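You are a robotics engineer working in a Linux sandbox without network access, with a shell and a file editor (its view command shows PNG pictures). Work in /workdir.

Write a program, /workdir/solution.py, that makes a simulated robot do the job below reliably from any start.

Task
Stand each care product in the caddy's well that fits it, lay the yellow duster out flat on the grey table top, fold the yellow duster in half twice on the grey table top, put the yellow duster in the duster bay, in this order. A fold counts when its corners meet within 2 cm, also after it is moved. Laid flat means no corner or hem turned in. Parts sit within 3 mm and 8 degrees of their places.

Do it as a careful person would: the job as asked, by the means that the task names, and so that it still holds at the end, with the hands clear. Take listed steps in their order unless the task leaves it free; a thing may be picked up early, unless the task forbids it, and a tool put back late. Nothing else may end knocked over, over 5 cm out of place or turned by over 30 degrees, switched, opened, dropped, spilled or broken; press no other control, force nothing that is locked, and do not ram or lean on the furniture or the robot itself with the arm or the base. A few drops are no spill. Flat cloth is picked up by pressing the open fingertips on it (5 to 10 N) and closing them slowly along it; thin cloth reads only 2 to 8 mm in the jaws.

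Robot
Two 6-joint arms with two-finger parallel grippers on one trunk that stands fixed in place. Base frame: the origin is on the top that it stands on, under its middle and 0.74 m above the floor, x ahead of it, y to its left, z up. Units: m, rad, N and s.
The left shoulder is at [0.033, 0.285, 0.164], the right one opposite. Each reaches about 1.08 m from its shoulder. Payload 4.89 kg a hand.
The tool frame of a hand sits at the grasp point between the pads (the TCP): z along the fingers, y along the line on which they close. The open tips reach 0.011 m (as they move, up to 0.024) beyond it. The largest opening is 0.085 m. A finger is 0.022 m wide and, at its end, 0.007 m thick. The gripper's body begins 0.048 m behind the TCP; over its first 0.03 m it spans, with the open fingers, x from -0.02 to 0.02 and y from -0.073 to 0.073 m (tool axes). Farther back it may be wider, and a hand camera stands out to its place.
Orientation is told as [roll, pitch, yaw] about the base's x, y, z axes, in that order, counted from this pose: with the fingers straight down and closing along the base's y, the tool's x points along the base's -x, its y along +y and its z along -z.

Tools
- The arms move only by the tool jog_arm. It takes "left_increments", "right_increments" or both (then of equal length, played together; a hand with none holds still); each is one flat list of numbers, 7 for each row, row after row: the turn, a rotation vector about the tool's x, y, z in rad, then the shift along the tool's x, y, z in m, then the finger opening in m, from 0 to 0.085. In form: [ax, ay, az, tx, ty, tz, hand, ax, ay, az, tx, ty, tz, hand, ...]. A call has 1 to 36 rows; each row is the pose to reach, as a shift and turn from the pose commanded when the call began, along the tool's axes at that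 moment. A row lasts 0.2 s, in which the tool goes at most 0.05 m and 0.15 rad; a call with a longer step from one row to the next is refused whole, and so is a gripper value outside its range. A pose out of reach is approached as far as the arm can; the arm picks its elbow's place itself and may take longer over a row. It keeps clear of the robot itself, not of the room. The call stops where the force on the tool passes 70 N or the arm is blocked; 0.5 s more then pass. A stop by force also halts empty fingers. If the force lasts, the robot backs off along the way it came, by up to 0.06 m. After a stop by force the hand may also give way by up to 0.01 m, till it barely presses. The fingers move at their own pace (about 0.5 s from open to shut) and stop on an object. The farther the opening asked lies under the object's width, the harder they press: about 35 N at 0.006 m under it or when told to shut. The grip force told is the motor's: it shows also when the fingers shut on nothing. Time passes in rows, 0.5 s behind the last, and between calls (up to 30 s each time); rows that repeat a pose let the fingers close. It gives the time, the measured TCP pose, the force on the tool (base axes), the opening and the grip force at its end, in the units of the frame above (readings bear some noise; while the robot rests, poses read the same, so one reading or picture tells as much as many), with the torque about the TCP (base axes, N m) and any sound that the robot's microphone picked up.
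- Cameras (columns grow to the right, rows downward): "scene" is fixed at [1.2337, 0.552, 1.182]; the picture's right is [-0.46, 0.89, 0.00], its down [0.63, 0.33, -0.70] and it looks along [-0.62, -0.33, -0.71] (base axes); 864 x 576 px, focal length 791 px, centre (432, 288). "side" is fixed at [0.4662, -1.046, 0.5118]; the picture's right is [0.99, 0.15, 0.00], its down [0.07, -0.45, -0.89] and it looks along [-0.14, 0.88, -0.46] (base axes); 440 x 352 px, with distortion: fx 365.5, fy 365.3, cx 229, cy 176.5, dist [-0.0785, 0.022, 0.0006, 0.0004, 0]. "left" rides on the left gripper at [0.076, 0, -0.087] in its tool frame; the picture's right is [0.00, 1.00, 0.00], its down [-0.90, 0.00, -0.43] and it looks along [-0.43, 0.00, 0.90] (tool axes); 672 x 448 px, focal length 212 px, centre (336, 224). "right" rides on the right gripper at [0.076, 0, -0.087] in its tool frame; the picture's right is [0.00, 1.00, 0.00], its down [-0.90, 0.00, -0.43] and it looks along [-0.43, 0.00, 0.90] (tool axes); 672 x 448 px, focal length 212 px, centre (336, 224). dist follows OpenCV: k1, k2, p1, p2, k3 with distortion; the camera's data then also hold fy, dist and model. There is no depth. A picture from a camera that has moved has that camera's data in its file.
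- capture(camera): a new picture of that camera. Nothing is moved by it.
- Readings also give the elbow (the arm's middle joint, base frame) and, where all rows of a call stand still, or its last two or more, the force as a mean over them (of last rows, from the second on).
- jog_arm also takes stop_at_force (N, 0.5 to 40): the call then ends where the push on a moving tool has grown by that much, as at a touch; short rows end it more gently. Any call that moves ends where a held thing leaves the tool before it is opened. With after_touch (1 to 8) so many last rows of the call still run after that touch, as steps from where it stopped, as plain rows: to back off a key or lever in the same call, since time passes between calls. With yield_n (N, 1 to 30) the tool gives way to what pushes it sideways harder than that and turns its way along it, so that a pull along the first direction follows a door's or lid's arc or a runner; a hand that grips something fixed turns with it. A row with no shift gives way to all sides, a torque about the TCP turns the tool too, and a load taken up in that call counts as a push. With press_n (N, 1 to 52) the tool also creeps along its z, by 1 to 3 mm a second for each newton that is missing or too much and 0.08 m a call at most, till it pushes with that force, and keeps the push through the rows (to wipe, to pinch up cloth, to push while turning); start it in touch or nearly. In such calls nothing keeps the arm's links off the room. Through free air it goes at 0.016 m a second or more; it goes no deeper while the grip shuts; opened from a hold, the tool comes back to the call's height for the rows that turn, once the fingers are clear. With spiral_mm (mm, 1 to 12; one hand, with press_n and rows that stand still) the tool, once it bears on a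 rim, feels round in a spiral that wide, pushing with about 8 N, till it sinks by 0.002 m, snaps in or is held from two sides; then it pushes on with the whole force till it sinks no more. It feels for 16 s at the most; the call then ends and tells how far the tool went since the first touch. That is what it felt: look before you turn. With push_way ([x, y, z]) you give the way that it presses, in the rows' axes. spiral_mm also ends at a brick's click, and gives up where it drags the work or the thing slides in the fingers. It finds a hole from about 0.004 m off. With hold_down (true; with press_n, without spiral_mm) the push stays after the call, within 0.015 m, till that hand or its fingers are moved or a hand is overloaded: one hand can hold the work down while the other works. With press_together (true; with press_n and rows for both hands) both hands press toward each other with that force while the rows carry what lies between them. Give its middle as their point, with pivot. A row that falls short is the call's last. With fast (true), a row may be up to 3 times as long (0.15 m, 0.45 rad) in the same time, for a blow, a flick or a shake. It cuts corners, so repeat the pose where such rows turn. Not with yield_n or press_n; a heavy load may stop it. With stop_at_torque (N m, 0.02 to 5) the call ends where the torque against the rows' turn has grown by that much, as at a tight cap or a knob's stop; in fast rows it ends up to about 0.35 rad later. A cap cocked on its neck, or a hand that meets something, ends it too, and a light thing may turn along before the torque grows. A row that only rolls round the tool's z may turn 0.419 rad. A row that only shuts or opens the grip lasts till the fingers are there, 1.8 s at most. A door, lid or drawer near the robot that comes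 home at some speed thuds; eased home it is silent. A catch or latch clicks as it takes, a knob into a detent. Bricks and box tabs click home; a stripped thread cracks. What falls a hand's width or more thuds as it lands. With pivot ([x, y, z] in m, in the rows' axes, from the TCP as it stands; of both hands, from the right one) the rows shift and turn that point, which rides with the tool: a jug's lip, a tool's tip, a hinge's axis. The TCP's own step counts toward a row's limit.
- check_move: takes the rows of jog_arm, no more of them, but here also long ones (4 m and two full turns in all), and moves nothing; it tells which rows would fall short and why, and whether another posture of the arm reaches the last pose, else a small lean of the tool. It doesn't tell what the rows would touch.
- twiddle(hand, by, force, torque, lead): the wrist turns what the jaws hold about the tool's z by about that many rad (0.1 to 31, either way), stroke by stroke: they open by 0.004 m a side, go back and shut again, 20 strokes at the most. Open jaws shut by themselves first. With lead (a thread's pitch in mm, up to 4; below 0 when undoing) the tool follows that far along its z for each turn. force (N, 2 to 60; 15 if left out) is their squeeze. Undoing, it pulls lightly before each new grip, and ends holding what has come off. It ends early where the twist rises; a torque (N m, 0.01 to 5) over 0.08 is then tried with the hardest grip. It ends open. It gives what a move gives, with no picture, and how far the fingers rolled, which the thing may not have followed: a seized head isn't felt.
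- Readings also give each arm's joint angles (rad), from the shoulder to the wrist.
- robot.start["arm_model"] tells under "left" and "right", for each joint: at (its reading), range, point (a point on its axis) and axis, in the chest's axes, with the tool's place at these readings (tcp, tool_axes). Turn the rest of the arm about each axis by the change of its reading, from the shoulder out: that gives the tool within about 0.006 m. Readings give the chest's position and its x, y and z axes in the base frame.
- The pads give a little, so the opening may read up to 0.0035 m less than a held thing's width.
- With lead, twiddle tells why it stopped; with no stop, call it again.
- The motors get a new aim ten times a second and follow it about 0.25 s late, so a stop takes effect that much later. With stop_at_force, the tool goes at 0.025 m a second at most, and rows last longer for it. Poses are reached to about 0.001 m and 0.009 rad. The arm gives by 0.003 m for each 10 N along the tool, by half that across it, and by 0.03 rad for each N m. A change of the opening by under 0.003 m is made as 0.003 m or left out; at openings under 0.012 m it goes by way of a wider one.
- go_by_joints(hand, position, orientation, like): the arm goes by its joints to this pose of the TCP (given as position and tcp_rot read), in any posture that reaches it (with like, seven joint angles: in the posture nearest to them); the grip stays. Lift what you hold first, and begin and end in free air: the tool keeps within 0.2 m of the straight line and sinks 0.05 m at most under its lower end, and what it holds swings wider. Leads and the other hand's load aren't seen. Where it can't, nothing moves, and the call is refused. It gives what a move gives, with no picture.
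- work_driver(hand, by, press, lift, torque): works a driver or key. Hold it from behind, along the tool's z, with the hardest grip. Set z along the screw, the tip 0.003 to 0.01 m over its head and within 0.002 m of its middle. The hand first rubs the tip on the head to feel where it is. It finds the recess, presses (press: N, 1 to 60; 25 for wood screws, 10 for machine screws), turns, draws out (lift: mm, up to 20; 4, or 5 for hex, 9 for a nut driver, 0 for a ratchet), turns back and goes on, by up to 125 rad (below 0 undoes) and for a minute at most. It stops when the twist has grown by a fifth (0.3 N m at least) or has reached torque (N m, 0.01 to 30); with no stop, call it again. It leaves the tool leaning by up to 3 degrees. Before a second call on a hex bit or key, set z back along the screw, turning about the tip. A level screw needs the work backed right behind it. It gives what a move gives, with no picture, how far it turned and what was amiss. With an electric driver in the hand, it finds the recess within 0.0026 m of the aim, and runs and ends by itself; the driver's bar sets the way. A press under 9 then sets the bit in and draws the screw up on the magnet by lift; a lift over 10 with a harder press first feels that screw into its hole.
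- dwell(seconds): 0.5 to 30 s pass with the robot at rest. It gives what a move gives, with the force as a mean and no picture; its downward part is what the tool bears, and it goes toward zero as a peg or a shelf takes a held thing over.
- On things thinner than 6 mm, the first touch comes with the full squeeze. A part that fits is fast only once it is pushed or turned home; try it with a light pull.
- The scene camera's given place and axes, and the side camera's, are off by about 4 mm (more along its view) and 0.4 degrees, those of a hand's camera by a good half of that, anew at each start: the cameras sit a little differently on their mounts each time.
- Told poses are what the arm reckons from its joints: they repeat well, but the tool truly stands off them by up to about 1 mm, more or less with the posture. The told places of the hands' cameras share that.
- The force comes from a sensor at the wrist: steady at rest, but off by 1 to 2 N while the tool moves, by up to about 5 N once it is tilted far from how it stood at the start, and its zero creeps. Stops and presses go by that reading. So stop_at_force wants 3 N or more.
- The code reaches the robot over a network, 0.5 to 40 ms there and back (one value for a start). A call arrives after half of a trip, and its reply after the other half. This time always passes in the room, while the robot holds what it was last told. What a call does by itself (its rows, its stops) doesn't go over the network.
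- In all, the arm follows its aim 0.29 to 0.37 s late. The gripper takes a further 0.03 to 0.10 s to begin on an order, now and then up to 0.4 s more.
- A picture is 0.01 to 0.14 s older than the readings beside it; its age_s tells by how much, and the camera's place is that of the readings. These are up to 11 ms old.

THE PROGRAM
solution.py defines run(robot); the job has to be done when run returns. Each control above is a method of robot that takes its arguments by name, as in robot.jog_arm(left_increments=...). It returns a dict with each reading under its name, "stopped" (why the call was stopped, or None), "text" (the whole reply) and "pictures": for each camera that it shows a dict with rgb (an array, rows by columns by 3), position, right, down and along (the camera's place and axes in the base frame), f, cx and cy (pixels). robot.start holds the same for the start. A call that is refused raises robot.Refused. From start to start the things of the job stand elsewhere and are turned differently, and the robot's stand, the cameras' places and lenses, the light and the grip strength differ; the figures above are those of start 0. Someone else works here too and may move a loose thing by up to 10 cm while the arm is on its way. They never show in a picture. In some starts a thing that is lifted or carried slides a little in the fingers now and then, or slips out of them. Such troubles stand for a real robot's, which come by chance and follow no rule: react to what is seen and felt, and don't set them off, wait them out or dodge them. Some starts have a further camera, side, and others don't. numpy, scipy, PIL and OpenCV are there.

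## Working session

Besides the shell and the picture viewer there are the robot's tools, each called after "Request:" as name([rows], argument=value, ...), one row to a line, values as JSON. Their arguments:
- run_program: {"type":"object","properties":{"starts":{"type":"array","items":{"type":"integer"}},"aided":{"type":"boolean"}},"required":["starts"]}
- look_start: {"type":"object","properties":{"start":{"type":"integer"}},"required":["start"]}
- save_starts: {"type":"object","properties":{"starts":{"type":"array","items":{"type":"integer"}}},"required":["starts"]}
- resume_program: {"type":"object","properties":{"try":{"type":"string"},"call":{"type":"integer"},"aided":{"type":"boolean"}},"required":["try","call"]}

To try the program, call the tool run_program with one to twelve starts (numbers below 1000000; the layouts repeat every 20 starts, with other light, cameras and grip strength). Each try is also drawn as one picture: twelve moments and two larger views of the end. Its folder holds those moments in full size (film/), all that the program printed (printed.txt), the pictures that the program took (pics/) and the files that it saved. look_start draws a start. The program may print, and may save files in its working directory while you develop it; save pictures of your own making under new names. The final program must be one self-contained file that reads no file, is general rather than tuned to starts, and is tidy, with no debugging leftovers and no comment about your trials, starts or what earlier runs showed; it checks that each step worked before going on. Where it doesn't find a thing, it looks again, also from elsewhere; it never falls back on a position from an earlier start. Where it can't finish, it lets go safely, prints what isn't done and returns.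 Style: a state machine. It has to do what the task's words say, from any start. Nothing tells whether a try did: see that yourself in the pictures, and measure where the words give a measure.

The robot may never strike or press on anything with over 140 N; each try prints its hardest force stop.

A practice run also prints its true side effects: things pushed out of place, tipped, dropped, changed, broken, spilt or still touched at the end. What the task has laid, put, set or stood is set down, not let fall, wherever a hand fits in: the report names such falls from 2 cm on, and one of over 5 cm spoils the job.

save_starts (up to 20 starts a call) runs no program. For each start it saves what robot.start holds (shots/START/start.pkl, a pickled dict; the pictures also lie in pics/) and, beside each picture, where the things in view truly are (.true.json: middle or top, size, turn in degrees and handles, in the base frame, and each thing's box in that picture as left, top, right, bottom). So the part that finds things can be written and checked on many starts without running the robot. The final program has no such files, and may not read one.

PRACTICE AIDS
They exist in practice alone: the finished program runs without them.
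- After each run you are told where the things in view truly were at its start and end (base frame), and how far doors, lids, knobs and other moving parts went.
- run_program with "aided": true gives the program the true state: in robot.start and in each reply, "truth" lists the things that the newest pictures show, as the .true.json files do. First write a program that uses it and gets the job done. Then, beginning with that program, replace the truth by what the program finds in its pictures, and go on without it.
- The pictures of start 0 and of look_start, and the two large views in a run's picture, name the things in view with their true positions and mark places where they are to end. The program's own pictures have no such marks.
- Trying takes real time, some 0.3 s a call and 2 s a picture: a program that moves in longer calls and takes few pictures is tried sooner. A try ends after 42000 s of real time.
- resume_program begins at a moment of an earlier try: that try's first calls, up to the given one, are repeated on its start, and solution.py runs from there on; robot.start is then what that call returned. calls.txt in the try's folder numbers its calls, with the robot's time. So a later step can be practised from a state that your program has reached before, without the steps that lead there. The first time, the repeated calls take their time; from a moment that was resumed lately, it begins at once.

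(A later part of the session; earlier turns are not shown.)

View /workdir/v/g.png

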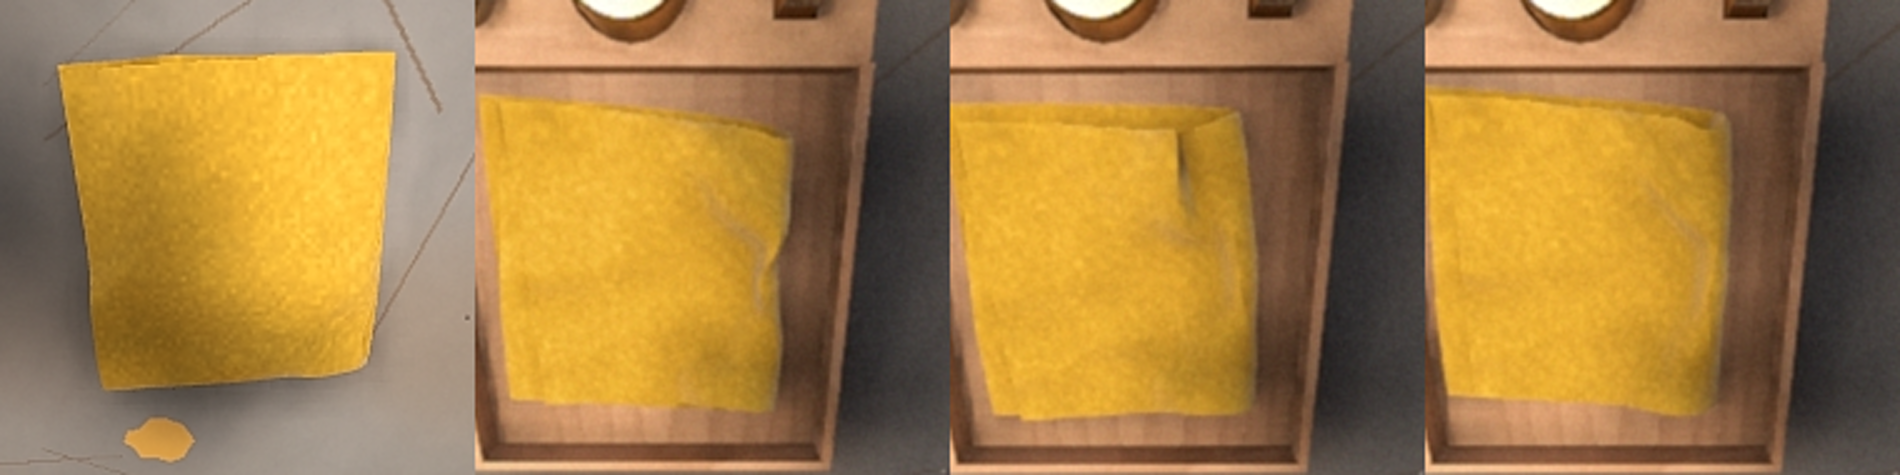

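```bash
cd /workdir; cat build.sh; wc -l src/*; cat src/80_duster.py
```

```text
#!/bin/bash
cat src/[0-9]*.py "$@" > solution.py; python3 -m py_compile solution.py
    68 src/00_head.py
   149 src/10_arms.py
   238 src/20_things.py
   191 src/30_motion.py
   102 src/40_pictures.py
   128 src/42_fit.py
   120 src/43_products.py
   149 src/44_outline.py
   121 src/50_plan.py
   227 src/55_pinch.py
   147 src/60_scene.py
   294 src/70_stock.py
   318 src/80_duster.py
    77 src/90_job.py
  2329 total
# ---------------------------------------------------------------- the steps for the duster

CLOTH_IN_JAWS, FOUR_LAYERS = 0.0011, 0.003
WIDE_SWEEP, STROKE_FORCE, TOP_LAYER_FORCE = 0.06, 6.0, 5.0
VIEW_DISTANCES = (0.48, 0.40, 0.32)
# For each fold: the ways that it may face and how far the hands bow as they lay it down, each with its cost.
FOLD_WAYS = ((((1, 0), 0.6, 0.0), ((0, 1), 0.6, 1.0), ((-1, 0), 0.6, 1.5), ((1, 0), 0.3, 1.0), ((0, 1), 0.3, 2.0)),
             (((0, 1), 0.9, 0.0), ((1, 0), 0.9, 0.0), ((0, 1), 0.6, 1.5), ((1, 0), 0.6, 2.0)))


def corner_likeness(corner):
    return min(corner.lengths.min(), 0.06) + 0.2 * min(corner.lengths.max(), 0.12) - 0.15 * abs(corner.angle - math.pi / 2)


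def hem_flaws(outline, a, b, heading):
    """How little the line from one corner to another looks like a whole hem with the cloth on its left.

    Corners that trailed behind when the cloth was laid towards `heading` are the likeliest true ones.
    """
    span, aside = norm(b.place - a.place), (outline.points - a.place) @ across(unit(b.place - a.place))
    if not 0.18 < span < 0.40 or aside.max() < -aside.min():
        return np.inf
    ahead = outline.points @ heading
    less, more = sorted((ahead.max() - corner.place @ heading) / max(np.ptp(ahead), 0.01) for corner in (a, b))
    return (max(span - SIDE - 0.01, 0) / 0.005 + max(SIDE - span, 0) / 0.1 - aside.min() / 0.07
            + 0.85 * sum(abs(corner.angle - math.pi / 2) for corner in (a, b)) - 2 * more - 0.65 * less)


class DusterSteps:
    """The states that lay the duster flat, fold it and stow it."""

    def __init__(self, hands, scene):
        self.hands, self.scene, self.map = hands, scene, TableMap()
        self.outline = self.expected = self.plan = None
        self.heading, self.crease = np.zeros(2), None
        self.folds, self.doubted, self.stowed = 0, False, False
        self.moves = []

    @property
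    def space(self):
        return Workspace(self.scene.table, self.scene.caddy)

    def find(self):
        """Look down on the duster until all of it is in view."""
        scene = self.scene
        places = [self.space.middle if self.expected is None else self.expected]
        places += [np.array(point) for point in ((0.36, -0.2), (0.36, 0.15), (0.40, 0.42), (0.36, -0.45))]
        distance, best = VIEW_DISTANCES[self.folds], None
        for _ in range(6):
            place = places.pop(0)
            picture = scene.look_at(at_height(np.maximum(place, (0.3, -0.45)), 0.0), distance)
            outline, distance = self.map.outline(picture, scene.caddy), VIEW_DISTANCES[0]
            if outline and outline.cut < 0.01 and norm(outline.middle - place) < 0.1:
                return outline
            if outline and best is None:
                places.insert(0, outline.middle)
            elif outline or not places:
                return outline or best
            best = outline or best
        return best

    def inspect(self):
        """See how the duster lies, and choose what to do with it next."""
        self.hands.choose_parking(self.scene.things())
        outline = self.outline = self.find()
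        if outline is None:
            raise Trouble("the duster was not found")
        self.expected = outline.middle
        if self.folds and (self.doubted or not self.folded_well(outline)):
            print("The fold is not true, so the duster is opened again.")
            self.folds, self.doubted, self.moves = 0, False, []
            return State.HANG
        if self.folds == 2:
            self.stowed = self.in_bay(outline)
            return State.FINISH if self.stowed else State.STOW
        if self.folds == 1 or self.lies_flat(outline):
            return State.FOLD
        return self.next_to_unfold(outline)

    def lies_flat(self, outline):
        return (self.moves[-1:] == [State.SMOOTH] and outline.sides.min() > SIDE - 0.001 and outline.dent < 0.01
                and outline.area > 1.015 * SIDE ** 2 and self.scene.caddy.footprint(outline.points).min() > 0.005)

    def folded_well(self, outline):
        """Whether the outline is that of a half or a quarter whose corners meet."""
        wanted = SIDE / 2 * np.array([1, 1, 2, 2] if self.folds == 1 else [1, 1, 1, 1])
        off = np.sort(outline.sides) - wanted
        return -0.025 < off.min() and off.max() < 0.018 and outline.dent < 0.016

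    def in_bay(self, outline):
        caddy = self.scene.caddy
        local = (at_height(outline.points, 0.0) - caddy.origin) @ caddy.axes
        return bool((np.abs(local[:, :2] - BAY_MIDDLE) < np.add(BAY_HALF, 0.003)).all())

    def next_to_unfold(self, outline):
        """Hang the duster by a corner, open it by both ends, then spread and smooth it until that leads no further."""
        share = outline.area / SIDE ** 2
        since = list(itertools.takewhile(lambda state: state is not State.HANG, reversed(self.moves)))
        if self.moves and not since and np.ptp(outline.points @ self.heading) > 0.3:
            return State.OPEN_OUT
        if share > 0.86 and self.heading.any() and State.SPREAD in since[:2]:
            return State.SMOOTH
        patience = 0 if share < 0.3 else 2 if share < 0.6 else 4 if share < 0.85 else 8
        flaws = min((flaws for flaws, _, _ in self.hems()), default=np.inf)
        fit = flaws < (2.0 if self.heading.any() and since else 0.5)
        return State.SPREAD if fit and since.count(State.SPREAD) < patience else State.HANG

    def hems(self):
        """The pairs of corners that may be the ends of a hem, as (flaws, first, second), the likeliest first."""
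        pairs = [(hem_flaws(self.outline, a, b, self.heading), a, b)
                 for a, b in itertools.permutations(self.outline.corners, 2)]
        return sorted((pair for pair in pairs if np.isfinite(pair[0])), key=lambda pair: pair[0])

    def hang(self):
        """Lift the duster by one corner and lay it out lengthwise, which brings out the opposite corner."""
        corners = sorted(self.outline.corners, key=lambda corner: -corner_likeness(corner))
        pinches = [Pinch.of_hem(corner.place, corner.inward, WIDE_SWEEP) for corner in corners]
        pinches += [Pinch.of_hem(point, self.outline.inward(point), WIDE_SWEEP) for point in self.outline.points[::60]]
        if self.outline.area < 0.3 * SIDE ** 2:
            pinches = [replace(pinch, force=TOP_LAYER_FORCE) for pinch in pinches]
        tries = self.moves.count(State.HANG)
        skipped = int(tries > 2 and tries % 2 == 1)
        return self.unfold(State.HANG, [(cost + 3 * rank, ways) for rank, pinch in enumerate(pinches[skipped:])
                                        for cost, ways in self.space.hangs(pinch)])

    def open_out(self):
        """Lift the drawn-out duster by both its ends and lay it out sideways, which brings out a third corner."""
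        outline = self.outline
        first = outline.points[np.argmax(outline.points @ self.heading)]
        second = outline.points[np.argmax(norm(outline.points - first))]
        axis, options = unit(second - first), []
        for twists in itertools.product((0.0, -0.45, 0.45), (0.0, -0.45, 0.45)):
            pinches = [Pinch.of_hem(point, turned(unit(outline.inward(point) + way * axis), twist), WIDE_SWEEP)
                       for point, way, twist in zip((first, second), (1, -1), twists)]
            ways = self.space.spreads(pinches, (across(axis), -across(axis)), math.sqrt(2) * SIDE, slack=True)
            options += [(cost + 4 * np.abs(twists).sum(), led) for cost, led in ways]
        return self.unfold(State.OPEN_OUT, options)

    def corner_pinch(self, corner, along, body):
        """Pinch square to the hem beside a corner, or straight into the corner if there is no cloth for that."""
        line = corner.place + INSET * along + np.arange(-0.01, 0.04, 0.001)[:, None] * body
        pinch = Pinch.of_hem(line[np.argmax(self.outline.distance(line) < 0)], body)
        if corner.angle < 1.2 or self.outline.distance(np.linspace(line[-1], pinch.place, 3)).max() > -0.008:
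            return Pinch.of_hem(corner.place, self.outline.inward(corner.place))
        return pinch

    def spread(self):
        """Lift the duster by both ends of a hem and lay it out."""
        options, rumpled = [], self.outline.area < 0.9 * SIDE ** 2
        for flaws, a, b in self.hems()[:4]:
            along = unit(b.place - a.place)
            body = across(along)
            pinches = [self.corner_pinch(a, along, body), self.corner_pinch(b, -along, body)]
            slack = rumpled or norm(b.place - a.place) < SIDE - 0.01
            ways = self.space.spreads(pinches, [body], SIDE + 0.06 * rumpled, slack)
            options += [(cost + 3 * flaws, led) for cost, led in ways]
        return self.unfold(State.SPREAD, options)

    def unfold(self, move, options):
        self.moves.append(move)
        self.carry(options)
        pinch, _ = next(iter(self.plan.values()))
        self.heading = unit(pinch.way[-1, :2] - pinch.way[-2, :2])
        self.expected = self.release_hem() - 0.11 * self.heading
        return State.INSPECT

    def smooth(self):
        """Press on both ends of a hem and draw it outward: first the hem that was held, then the opposite one."""
        outline, wanted = self.outline, self.heading * (-1 if self.moves[-1] is State.SMOOTH else 1)
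        self.moves.append(State.SMOOTH)
        ends, body = outline.side_towards(wanted)
        inner = ends + 0.01 * np.outer((1, -1), unit(ends[1] - ends[0]))
        lines = inner[:, None] + np.arange(-0.02, 0.1, 0.001)[:, None] * body
        points = np.array([line[np.argmax(outline.distance(line) < -0.003)] + 0.001 * body for line in lines])
        lacking = SIDE + 0.007 - np.ptp(outline.frame @ body) + ((points - ends) @ body).max()
        apart = np.clip(outline.distance(ends) * 1.5, 0.008, 0.03)
        self.approach(list(self.space.smoothings(points, -body, np.clip(1.5 * lacking + 0.02, 0.03, 0.07), apart)))
        self.hands.go({hand: moved(poses[1], 0.003 * UP) for hand, (_, poses) in self.plan.items()})
        shares = np.clip(np.arange(-2, 7) / 6, 0, 1)[:, None]
        self.press({hand: self.hands.aim[hand] + shares * (poses[3] - poses[2])
                    for hand, (_, poses) in self.plan.items()})
        self.expected = self.withdraw() + SIDE / 2 * body
        return State.INSPECT

    def fold(self):
        """Lift the duster by its middle line, so that the corners hang together, and lay it down double."""
        frame, options = self.outline.frame, []
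        middles = (frame + np.roll(frame, -1, 0)) / 2
        for side, (heading, bow, extra) in itertools.product(range(2), FOLD_WAYS[self.folds]):
            if self.outline.sides[side] > 0.75 * SIDE:
                ways = self.space.folds(middles[side::2], np.array(heading, float), bow)
                options += [(cost + extra, pinches) for cost, pinches in ways]
        self.carry(options)
        self.doubted = self.folds == 1 and min(map(self.hands.width, self.plan)) < FOUR_LAYERS
        self.crease = next(iter(self.plan.values()))[0].outward
        self.expected = self.release_fold() - 0.05 * self.crease
        self.folds += 1
        return State.INSPECT

    def stow(self):
        """Draw the duster into the bay by the middle of its second fold."""
        ends, inward = self.outline.side_towards(self.crease)
        self.carry(list(self.space.stows(ends.mean(0), inward)))
        self.crease = self.scene.caddy.axes[:2, 1]
        self.expected = self.release_fold() - 0.03 * self.crease
        return State.INSPECT

    def approach(self, options):
        """Bring the hands over the duster for the best of these options, and see that it still lies there."""
        hands, things = self.hands, self.scene.things()
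        plan = best_plan(hands, options, things)
        if not plan:
            raise Trouble("the duster cannot be reached")
        hands.arrange({hand: poses[0] for hand, (_, poses) in plan.items()}, things,
                      {hand: pinch.opening for hand, (pinch, _) in plan.items()})
        hand, (pinch, _) = next(iter(plan.items()))
        if self.changed(self.scene.see(hand), pinch.place) > 0.2:
            raise Trouble("the duster has been moved")
        self.plan = plan

    def carry(self, options):
        """Pinch up the duster and take it along the way of the best of these options."""
        self.approach(options)
        hands, plan = self.hands, self.plan
        self.sweep()
        if not all(map(self.holds, plan)):
            raise Trouble("the duster was not pinched")
        hands.go({hand: poses[3:LIFTED] for hand, (_, poses) in plan.items()}, 0.04)
        if not all(map(self.holds, plan)):
            raise Trouble("the duster has slipped")
        self.lay(self.draw_taut())

    def draw_taut(self):
        """Part the hands as far as planned or until the cloth is taut; gives what each lacks of the plan."""
        hands, plan = self.hands, self.plan
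        lacking = {hand: np.zeros(3) for hand in plan}
        if len(plan) == 2:
            now, then = (plan["left"][1][index, :3] - plan["right"][1][index, :3] for index in (LIFTED - 1, LIFTED))
            half = np.array([1, -1])[:, None] * (then - now) / 2
            goals = {hand: moved(hands.aim[hand], shift) for hand, shift in zip(HANDS, half)}
            if norm(then - now) > 0.002 and hands.move(goals, 0.003, stop_at_force=4):
                lacking = {hand: (goals[hand] - hands.aim[hand])[:3] + 0.003 * unit(shift)
                           for hand, shift in zip(HANDS, half)}
        return lacking

    def lay(self, lacking):
        self.hands.go({hand: moved(poses[LIFTED:], -lacking[hand]) for hand, (_, poses) in self.plan.items()}, 0.028)
        if not all(map(self.holds, self.plan)):
            raise Trouble("the duster has slipped")

    def changed(self, picture, place):
        """The share of the table around a place where the cloth no longer lies as its outline says."""
        points = place + spread_out(*2 * [np.arange(-0.09, 0.091, 0.01)])[:, :2]
        yellow, seen = self.map.yellow(picture, self.scene.caddy, points)
        outside = self.outline.distance(points)
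        clear = seen & (np.abs(outside) > 0.008)
        return (yellow != (outside < 0))[clear].sum() / max(clear.sum(), 1)

    def holds(self, hand):
        return self.hands.width(hand) > CLOTH_IN_JAWS

    def press(self, rows, openings=None, force=None):
        """Play rows with the fingertips pressing down, if both hands can push that way, else along the fingers."""
        ways = np.array([-UP @ tool_axes(poses[0]) for poses in rows.values()])
        options = {"push_way": ways[0].tolist()} if ways[0, 2] < 0.999 and np.ptp(ways, axis=0).max() < 0.05 else {}
        self.hands.play(rows, openings, press_n=force or next(iter(self.plan.values()))[0].force, **options)

    def sweep(self):
        """Press the open fingertips on the cloth and close them slowly along it."""
        rows, openings = {}, {}
        for hand, (pinch, poses) in self.plan.items():
            rows[hand], openings[hand] = pinch.sweep(poses[1, 3])
        self.hands.go({hand: rows[hand][0] for hand in rows})
        self.press(rows, openings)

    def release_hem(self):
        """Tuck the held hem's flap forward, and stroke the gathered cloth out flat as the fingers open."""
        hands, outward = self.hands, {hand: pinch.outward for hand, (pinch, _) in self.plan.items()}
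        hands.go({hand: moved(hands.aim[hand], (*-0.016 * outward[hand], -0.013)) for hand in outward}, 0.01)
        shares, common = np.array([0, 0, 0.25, 0.5, 0.75, 1]), np.mean(list(outward.values()), 0)
        self.press({hand: [moved(hands.aim[hand], share * (0.016 * way + 0.006 * common)) for share in shares]
                    for hand, way in outward.items()}, force=STROKE_FORCE)
        rows, openings = {}, {}
        for hand, way in outward.items():
            openings[hand] = np.clip(np.arange(-1, 11) / 8, 0, 1) * (self.plan[hand][0].opening + 0.002)
            rows[hand] = [moved(hands.aim[hand], (*opening / 2 * way, tip_length(opening) - TIP))
                          for opening in openings[hand]]
        self.press(rows, openings, STROKE_FORCE)
        return self.withdraw()

    def release_fold(self):
        hands = self.hands
        openings = (0.01, 0.015, 0.02, 0.02)
        hands.play({hand: [hands.aim[hand]] * len(openings) for hand in self.plan}, dict.fromkeys(self.plan, openings))
        return self.withdraw()

    def withdraw(self):
        """Draw the open hands back along their fingers; gives the point between them."""
        hands, aims = self.hands, {hand: self.hands.aim[hand] for hand in self.plan}
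        self.plan = None
        hands.go({hand: moved(aim, -0.08 * tool_axes(aim)[:, 2]) for hand, aim in aims.items()}, 0.03)
        return np.mean(list(aims.values()), 0)[:2]

    def recover(self):
        """After trouble: set down cloth that is still held, let go and rise."""
        hands = self.hands
        if self.plan:
            held = [hand for hand in self.plan if self.holds(hand) and hands.aim[hand][2] > TIP + 0.02]
            if held:
                clear = min(self.scene.caddy.footprint(hands.aim[hand]) for hand in held) > 0.06
                hands.move({hand: moved(hands.aim[hand], z=TIP + 0.01 + (0.0 if clear else WALL_TOP)) for hand in held})
            hands.grip({hand: pinch.opening for hand, (pinch, _) in self.plan.items()})
            self.heading = np.zeros(2)
        self.plan = None
        hands.rise(0.14)
        return State.INSPECT
```

```bash
cd /workdir; cat src/00_head.py src/50_plan.py src/55_pinch.py
```

```text
"""Stand seven care products in their wells, then spread, fold and stow a duster.

The job is a state machine (class Job, at the end). Below it lie a model of the
two arms, a motion layer, and the picture analysis for caddy, products and cloth.

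A pose is the array [x, y, z, yaw, pitch, roll] of a hand's grasp point in the
base frame. Its yaw is not wrapped: it stays within half a turn of the arm's
heading, so that a straight line between two poses never winds up the wrist.
"""
import itertools
import math
import time
from collections import Counter, deque
from dataclasses import dataclass, replace
from enum import Enum, auto
from functools import cached_property

import cv2
import numpy as np
from scipy import ndimage
from scipy.spatial.transform import Rotation

HANDS = ("left", "right")
OTHER = {"left": "right", "right": "left"}
UP = np.array([0.0, 0.0, 1.0])
OPEN = 0.085


class Trouble(Exception):
    """A step has not worked; the state machine decides how to go on."""


def norm(v):
    return np.linalg.norm(v, axis=-1)


def unit(v):
    v = np.asarray(v, float)
    return v / np.maximum(norm(v), 1e-9)[..., None]


def dot(a, b):
    return (a * b).sum(-1)


def wrap(angle, period=2 * math.pi):
    return (angle + period / 2) % period - period / 2


def bearing(v):
    v = np.asarray(v)
    return np.arctan2(v[..., 1], v[..., 0])


def direction(angle):
    return np.stack([np.cos(angle), np.sin(angle)], -1)


def across(v):
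    """The plane vector v turned left by a right angle."""
    return np.stack([-v[..., 1], v[..., 0]], -1)


def at_height(xy, z):
    xy = np.asarray(xy, float)[..., :2]
    return np.concatenate([xy, np.broadcast_to(z, xy.shape[:-1])[..., None]], -1)


# ---------------------------------------------------------------- planning looks and grips

CAMERA = np.array([0.076, 0.0, -0.087])
STANDING_LEANS = (0.0, -0.2, 0.26, -0.35, 0.45, 0.7, 0.95)
FALLEN_LEANS = (-0.65, 0.95, -0.5, 1.1, -0.8, 0.8, 1.25, -0.3, 0.5, 0.0)
PAD_INSET, PICK_PLAY, PLACE_PLAY = 0.010, 0.028, 0.010


def view_poses(hands, hand, target, distance, things):
    """The poses from which a hand's camera looks down on a point from this far, the plainest first."""
    yaws, pitches = (grid.ravel() for grid in np.meshgrid(np.arange(12) * math.pi / 6, (0, -0.3, 0.3, -0.55, 0.55)))
    poses = make_pose([0, 0, 0], yaws, pitches)
    poses[:, :3] = target - tool_axes(poses) @ (CAMERA + distance * unit([-0.15, 0, 1]))
    poses = hands.arm[hand].unwound(poses)
    clear = hands.gap(hand, poses, OPEN, things, hands.parked[OTHER[hand]]) > 0.015
    poses = poses[clear & hands.reachable(hand, poses)]
    return poses[np.argsort(np.abs(poses[:, 4]) + 0.1 * np.abs(poses[:, 3]))]


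def grip_pose(product, yaw, lean):
    """The pose that has the pads on a product at its grip height, the hand leaning from its axis."""
    kind = product.kind
    pitch = lean + product.tilt * np.cos(yaw - product.yaw)
    pose = make_pose(product.point(kind.grip_height), yaw, pitch)
    tip_above_table = pose[..., 2] - PAD_INSET * np.cos(pitch) - 0.011 * np.abs(np.sin(pitch))
    pose[..., 2] += np.maximum(0.002 - tip_above_table, 0)
    pose[..., :3] -= (tip_length(kind.width) - PAD_INSET) * tool_axes(pose)[..., 2]
    return pose


def hover_rise(product):
    kind = product.kind
    return 0.035 + (kind.height - kind.grip_height if product.upright else kind.radius + 0.02)


@dataclass
class Grip:
    """How a product sits in a hand: its foot in the tool frame, and the hand's lean from its axis."""
    kind: Kind
    foot: np.ndarray
    lean: float

    @classmethod
    def of(cls, product, pose):
        foot = (product.origin - pose[:3]) @ tool_axes(pose)
        return cls(product.kind, foot, pose[4] - product.tilt * math.cos(pose[3] - product.yaw))

    def product(self, pose):
        return Product(self.kind, pose[:3] + tool_axes(pose) @ self.foot, pose[3], pose[4] - self.lean)

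    def pose(self, foot, yaw):
        """The hand's pose that has the product upright on this point."""
        pose = make_pose(foot, yaw, self.lean)
        pose[..., :3] -= tool_axes(pose) @ self.foot
        return pose

    @property
    def balls(self):
        axis = -np.array([-math.sin(self.lean), 0, math.cos(self.lean)])
        radius = self.kind.radius * (1.3 if self.kind.square else 1.0)
        return strung([(self.foot + 0.5 * radius * axis, self.foot + (self.kind.height - 0.5 * radius) * axis, 8, radius)])


@dataclass
class Transfer:
    cost: float
    hand: str
    product: Product
    goal: Product
    lean: float
    pick: np.ndarray
    place: np.ndarray


def best_hold(hands, hand, product, lean, play, things):
    """The best (cost, pose) for reaching down to a product, or None."""
    kind = product.kind
    count = 2 if not product.upright else 4 if kind.square else 24
    poses = hands.arm[hand].unwound(grip_pose(product, product.yaw + np.arange(count) * 2 * math.pi / count, lean))
    poses = poses[np.abs(poses[:, 4]) < 1.3]
    if not len(poses):
        return None
    column = np.array([moved(poses, (0, 0, rise)) for rise in (0.0, 0.02, 0.04, 0.065, 0.095, 0.125)])
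    gaps = hands.gap(hand, column, min(OPEN, kind.width + play), things, hands.parked[OTHER[hand]]).min(0)
    costs = np.maximum(0.014 - gaps, 0) * 150 + 0.15 * np.abs(poses[:, 3]) + 2.0 * np.abs(poses[:, 4])
    costs[(gaps < 0.002) | ~hands.reachable(hand, column).all(0)] = np.inf
    best = np.argmin(costs)
    return (costs[best], poses[best]) if np.isfinite(costs[best]) else None


def plan_transfer(hands, product, goals, things):
    """The best Transfer of a product to the first of these goals that it can be brought to, or None."""
    picks = {}
    for goal in goals:
        plans = []
        for lean, hand in itertools.product(STANDING_LEANS if product.upright else FALLEN_LEANS, HANDS):
            if product.upright and plans and min(plan.cost for plan in plans) < 4.0 * abs(lean):
                break
            if (lean, hand) not in picks:
                picks[lean, hand] = (best_hold(hands, hand, product, lean, PICK_PLAY, things)
                                     or best_hold(hands, hand, product, lean, PLACE_PLAY, things))
            pick = picks[lean, hand]
            place = pick and best_hold(hands, hand, goal, lean, PLACE_PLAY, things)
            if place:
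                change = 0.0 if norm(hands.aim[OTHER[hand]] - hands.parked[OTHER[hand]]) < 0.05 else 0.4
                plans.append(Transfer(pick[0] + place[0] + change, hand, product, goal, lean, pick[1], place[1]))
        if plans:
            return min(plans, key=lambda plan: plan.cost)
    return None


def roomy_opening(hands, hand, pose, kind, things):
    """As wide an opening for reaching round a product as its neighbours allow."""
    column = np.array([moved(pose, (0, 0, rise)) for rise in (0.0, 0.02, 0.04)])
    for play in np.linspace(PICK_PLAY, PLACE_PLAY, 4):
        opening = min(OPEN, kind.width + play)
        if hands.gap(hand, column, opening, things, hands.parked[OTHER[hand]]).min() > 0.002:
            break
    return opening


# ---------------------------------------------------------------- planning how to carry cloth

PINCH_FORCE, HOVER, TIP = 7.0, 0.07, tip_length(0.0)
SWEEP, FLAP, INSET = 0.05, 0.012, 0.017
DOUBLE_SWEEP, DOUBLE_FORCE, DOUBLE_INSET = 0.08, 20.0, 0.023
STOW_DEPTH, STOW_FORCE, FOLDED_THICKNESS = 0.034, 7.0, 0.005
SMOOTH_FORCE, CLOTH_MARGIN, LINK_MARGIN = 5.0, 0.026, 0.02
SKIM, LANDED, HEM_LANDED = 0.11, 0.004, 0.016
WIDEST_HOLD, LIFTED = 0.315, 6


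@dataclass
class Pinch:
    """Two fingers sweep cloth up along the line `inward` and meet at `place`.

    At a hem the inner finger stands still, elsewhere both move. The hand leans to the left
    of that line by `lean`, and the outer finger starts lower than the inner one by `step`.
    The way lists the fingertips' stations as (x, y, z, turn, bow): the turn counts from the
    pinch, and the bow tilts the hand away from the cloth.
    """
    place: np.ndarray
    inward: np.ndarray
    opening: float = SWEEP
    at_hem: bool = True
    lean: float = 0.0
    step: float = 0.0
    force: float = PINCH_FORCE
    way: np.ndarray = None

    @classmethod
    def of_hem(cls, point, inward, opening=SWEEP):
        return cls(point + (opening + FLAP) * inward, inward, opening)

    @property
    def outward(self):
        """The direction away from the cloth at the end of the way."""
        return -turned(self.inward, self.way[-1, 3])

    def posed(self, stations, yaw, tips=TIP):
        side = np.sign(math.sin(yaw - bearing(self.inward)))
        poses = make_pose(stations[:, :3], yaw + stations[:, 3], side * self.lean, -side * stations[:, 4])
        poses[:, 2] += 0.011 * abs(math.sin(self.lean)) + 0.007 * np.abs(np.sin(stations[:, 4]))
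        poses[:, :3] -= tips * tool_axes(poses)[..., 2]
        return poses

    def poses(self, arm, flipped):
        """The hand's poses: above the cloth, on it, closed, and along the way."""
        first = self.place - self.at_hem * self.inward * self.opening / 2
        stations = np.vstack([[*first, HOVER, 0, 0], [*first, 0, 0, 0], [*self.place, 0, 0, 0], self.way])
        poses = self.posed(stations, bearing(self.inward) + (math.pi if flipped else -math.pi) / 2)
        poses[:, 3] += arm.unwound(poses[0])[3] - poses[0, 3]
        return poses

    def sweep(self, yaw):
        """The rows and openings that close the fingers with both tips down."""
        steps = max(8, round(self.opening / 0.008))
        openings = self.opening * (1 - np.clip(np.arange(-1, steps + 2) / steps, 0, 1))
        bows = np.arcsin(np.minimum(self.step / np.maximum(openings, 0.001), 0.3))
        places = self.place - self.at_hem * self.inward * (openings / 2 * np.cos(bows))[:, None]
        stations = np.column_stack([places, 0.003 + openings / 2 * np.sin(bows), np.zeros_like(bows), bows])
        return self.posed(stations, yaw, np.array([[tip_length(opening)] for opening in openings])), openings


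def turned(v, angle):
    return v * math.cos(angle) + across(v) * math.sin(angle)


def middle_of(pinches):
    return np.mean([pinch.place for pinch in pinches], 0)


def with_way(pinches, stations, stretch=0.0):
    """The pinches, led as a pair whose middle passes these stations; the stretch is told for each or for all."""
    led = []
    for pinch in pinches:
        offset = pinch.place - middle_of(pinches)
        way = [[*(turned(offset + unit(offset) * more / 2, turn) + (x, y)), z, turn, bow]
               for (x, y, z, turn, bow), more in zip(stations, np.broadcast_to(stretch, len(stations)))]
        led.append(replace(pinch, way=np.array(way)))
    return led


def laying_way(pinches, turn, heading, end, length, run, bow=0.0):
    """Stations that lift cloth of this length clear, let its lower hem skim the table, and lay it out."""
    middle, start, top = middle_of(pinches), end - run * heading, length + 0.04
    return [[*middle, min(0.09, length - 0.03), 0, 0],
            [*(middle + start) / 2, max(0.5 * top + 0.09, min(top, 0.2)), turn / 2, 0],
            [*start, top, turn, 0],
            [*start + 0.01 * heading, length + 0.015, turn, 0],
            [*start + SKIM * heading, length - 0.025, turn, 0],
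            [*end, HEM_LANDED if pinches[0].at_hem else LANDED + 0.013 * max(bow - 0.6, 0), turn, bow]]


def trailing_way(start, outward, heading, end, height, floor):
    """Stations that draw cloth along a curve, so low that most of it lies on what it passes over."""
    reach = norm(end - start)
    guides = np.array([start, start + 0.3 * reach * outward, end - 0.8 * reach * heading, end])
    share = np.linspace(0, 1, 13)[:, None]
    curve = sum(math.comb(3, k) * share ** k * (1 - share) ** (3 - k) * guide for k, guide in enumerate(guides))
    turns = np.unwrap(bearing(np.vstack([outward, curve[2:] - curve[:-2], heading])))
    heights = np.minimum(height, floor + LANDED + 0.8 * norm(curve - end))
    heights[:3] = 0.02, 0.04, height
    return np.column_stack([curve, heights, turns - turns[0], np.zeros(len(curve))])


def ways_to_pinch(hands, hand, pinch, things):
    """The (cost, gap, arm's balls, pinch, poses) that carry out a pinch with a hand; it leans only where it must."""
    arm, found = hands.arm[hand], []
    for extra, flipped in itertools.product((0.0,) if pinch.lean else (0.0, -0.35, 0.35), (False, True)):
        if extra and any(way[3].lean == pinch.lean for way in found):
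            break
        leaning = replace(pinch, lean=pinch.lean + extra)
        poses = leaning.poses(arm, flipped)
        stroked = moved(poses[-1], 0.035 * (pinch.at_hem and not pinch.step) * pinch.outward)
        body = arm.body(np.linspace(poses, [*poses[1:], stroked], 3, axis=1)[:, 1:], pinch.opening)
        gap = min(own_gap(body).min() - CLOTH_MARGIN, room_gap(joined(body["fingers"], body["palm"]), things).min(),
                  room_gap(joined(body["wrist"], body["forearm"]), things).min() - LINK_MARGIN)
        if gap > 0 and hands.reachable(hand, poses).all():
            cost = 0.2 * np.abs(poses[:, 3]).mean() + norm(poses[:, :2] - arm.foot[:2]).mean() + 3 * abs(extra)
            found.append((cost, gap, whole(body), leaning, poses))
    return found


def plan_pinches(hands, pinches, things):
    """The (cost, {hand: (pinch, poses)}) that carries out these pinches best, or None."""
    plans = []
    for chosen in itertools.permutations(HANDS, len(pinches)):
        sides = np.diff([pinch.way[-1, 1] for pinch in pinches]) * (1 if chosen[0] == "right" else -1)
        if (sides < -0.1).any():
            continue
        for ways in itertools.product(*(ways_to_pinch(hands, *pair, things) for pair in zip(chosen, pinches))):
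            costs, gaps, balls, led, poses = zip(*ways)
            idle = OTHER[chosen[0]]
            other = balls[1] if len(ways) > 1 else whole(hands.body(idle, hands.parked[idle]))
            gap = min(*gaps, ball_gap(balls[0], other).min() - ARMS_MARGIN)
            if gap > 0:
                plans.append((sum(costs) + 100 * max(0.006 - gap, 0), dict(zip(chosen, zip(led, poses)))))
    return min(plans, key=lambda plan: plan[0], default=None)


def best_plan(hands, options, things):
    """The best plan for one of these (cost, pinches), or None."""
    best_cost, best = np.inf, None
    for cost, pinches in sorted(options, key=lambda option: option[0]):
        if cost + 0.45 * len(pinches) + 0.5 > best_cost:
            break
        plan = plan_pinches(hands, pinches, things)
        if plan and cost + plan[0] < best_cost:
            best_cost, best = cost + plan[0], plan[1]
    return best


class Workspace:
    """The free part of the table beside the caddy, and the ways to lay the duster there."""

    def __init__(self, table, caddy):
        self.caddy, self.front = caddy, table[1, 0]
        self.left = min(caddy.to_base((x, -BLOCK_HALF[1], 0))[1] for x in (-0.06, 0.27))
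        self.middle = np.array([self.front - 0.225, min(0.0, self.left - 0.22)])

    def hangs(self, pinch):
        """Ways to lift the duster by one point and lay it out lengthwise."""
        heading = np.array([0.0, -1.0])
        turn = np.clip(wrap(bearing(heading) - bearing(-pinch.inward)), -1.6, 1.6)
        for x, y, share in itertools.product((0.0, 0.04), (0.0, 0.05), (1.0, 0.5, 0.0)):
            end = np.array([max(self.middle[0] + 0.02, 0.38) + x, max(self.left - 0.61 - y, -0.46)])
            way = laying_way([pinch], share * turn, heading, end, 0.40, 0.50)
            yield 5 * (x + y) + 1 - share, with_way([pinch], way)

    def spreads(self, pinches, bodies, width, slack):
        """Ways to lift the duster by two points and lay it out; it lies towards one of `bodies` from them.

        If it may be slack between them, the hands are free to part once it hangs.
        """
        length, shifts, runs = SIDE - SWEEP - FLAP, (0, -0.04, 0.03, -0.09, -0.14), (0.36, 0.33, 0.29)
        parting = max(WIDEST_HOLD - norm(pinches[1].place - pinches[0].place), 0.0) * slack
        middle = np.minimum(self.middle, (1.0, self.left - 0.06 - width / 2))
        for y, run, sign, body in itertools.product(shifts, runs, (-1, 1), bodies):
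            heading = np.array([sign, 0.0])
            turn = wrap(bearing(heading) - bearing(-body))
            if abs(turn) < 2.1:
                way = laying_way(pinches, turn, heading, middle + (0, y) + (length - SIDE / 2) * heading, length, run)
                stretch = np.repeat([0.003, max(parting, 0.003)], 3)
                yield 8 * abs(y) + 15 * (0.36 - run) + 0.5 * abs(turn), with_way(pinches, way, stretch)

    def smoothings(self, points, outward, pull, apart):
        """Ways to press shut fingers on two points of a hem and draw them outward, and each aside by its `apart`."""
        along = unit(points[1] - points[0])
        for share, inward in itertools.product((1.0, 0.6), (-outward, along)):
            ends = points + share * (pull * outward + np.outer(apart * (-1, 1), along))
            if ends[:, 0].max() < self.front - 0.01:
                yield 5 * (1 - share) + abs(inward @ along), [
                    Pinch(point, inward, 0.0, False, force=SMOOTH_FORCE, way=np.array([[*end, 0, 0, 0]]))
                    for point, end in zip(points, ends)]

    def folds(self, ends, heading, bow):
        """Ways to lift the duster by both ends of its middle line and lay it down double.

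        Two layers take a firmer and wider pinch, and the hands lean apart to have room.
        """
        line, double = unit(ends[1] - ends[0]), norm(ends[1] - ends[0]) < 0.75 * SIDE
        opening, force, inset, leans = ((DOUBLE_SWEEP, DOUBLE_FORCE, DOUBLE_INSET, (0.3, 0.45)) if double
                                        else (SWEEP, PINCH_FORCE, INSET, (0.0,)))
        length = SIDE / 2 - opening / 2
        shifts = ((0, 0), (0, -0.05), (0.04, 0), (0, -0.1), (0.04, -0.05), (-0.03, 0), (0, 0.04), (0.07, -0.1))
        for lean, sign, shift in itertools.product(leans, (-1, 1), shifts):
            inward = sign * across(line)
            pinches = [Pinch(end + way * inset * line, inward, opening, False, way * sign * lean, force=force)
                       for end, way in zip(ends, (1, -1))]
            turn = wrap(bearing(heading) - bearing(-inward))
            end = self.middle + shift + (length - SIDE / 4) * heading
            end[1] = min(end[1], self.left - 0.06 + 0.24 * min(heading[1], 0))
            if abs(turn) < 2.1:
                way = laying_way(pinches, turn, heading, end, length, 0.24, bow)
                yield 8 * norm(np.array(shift)) + 15 * lean + 0.5 * abs(turn), with_way(pinches, way, 0.002 * (not double))

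    def stows(self, point, inward):
        """Ways to draw the folded duster into the bay by the middle of a fold, which one finger pushes up."""
        pinch = Pinch(point + STOW_DEPTH * inward, inward, STOW_DEPTH + 0.008, step=FOLDED_THICKNESS, force=STOW_FORCE)
        heading = self.caddy.axes[:2, 1]
        end = self.caddy.to_base((*BAY_MIDDLE, 0))[:2] + (SIDE / 4 - 0.02) * heading
        way = trailing_way(pinch.place, -inward, heading, end, WALL_TOP + 0.025, BAY_FLOOR + 0.003)
        for bow in (0.45, 0.3, 0.0):
            way[-2:, 4] = 0.5 * bow, bow
            yield 10 * (0.45 - bow), with_way([pinch], way)
```

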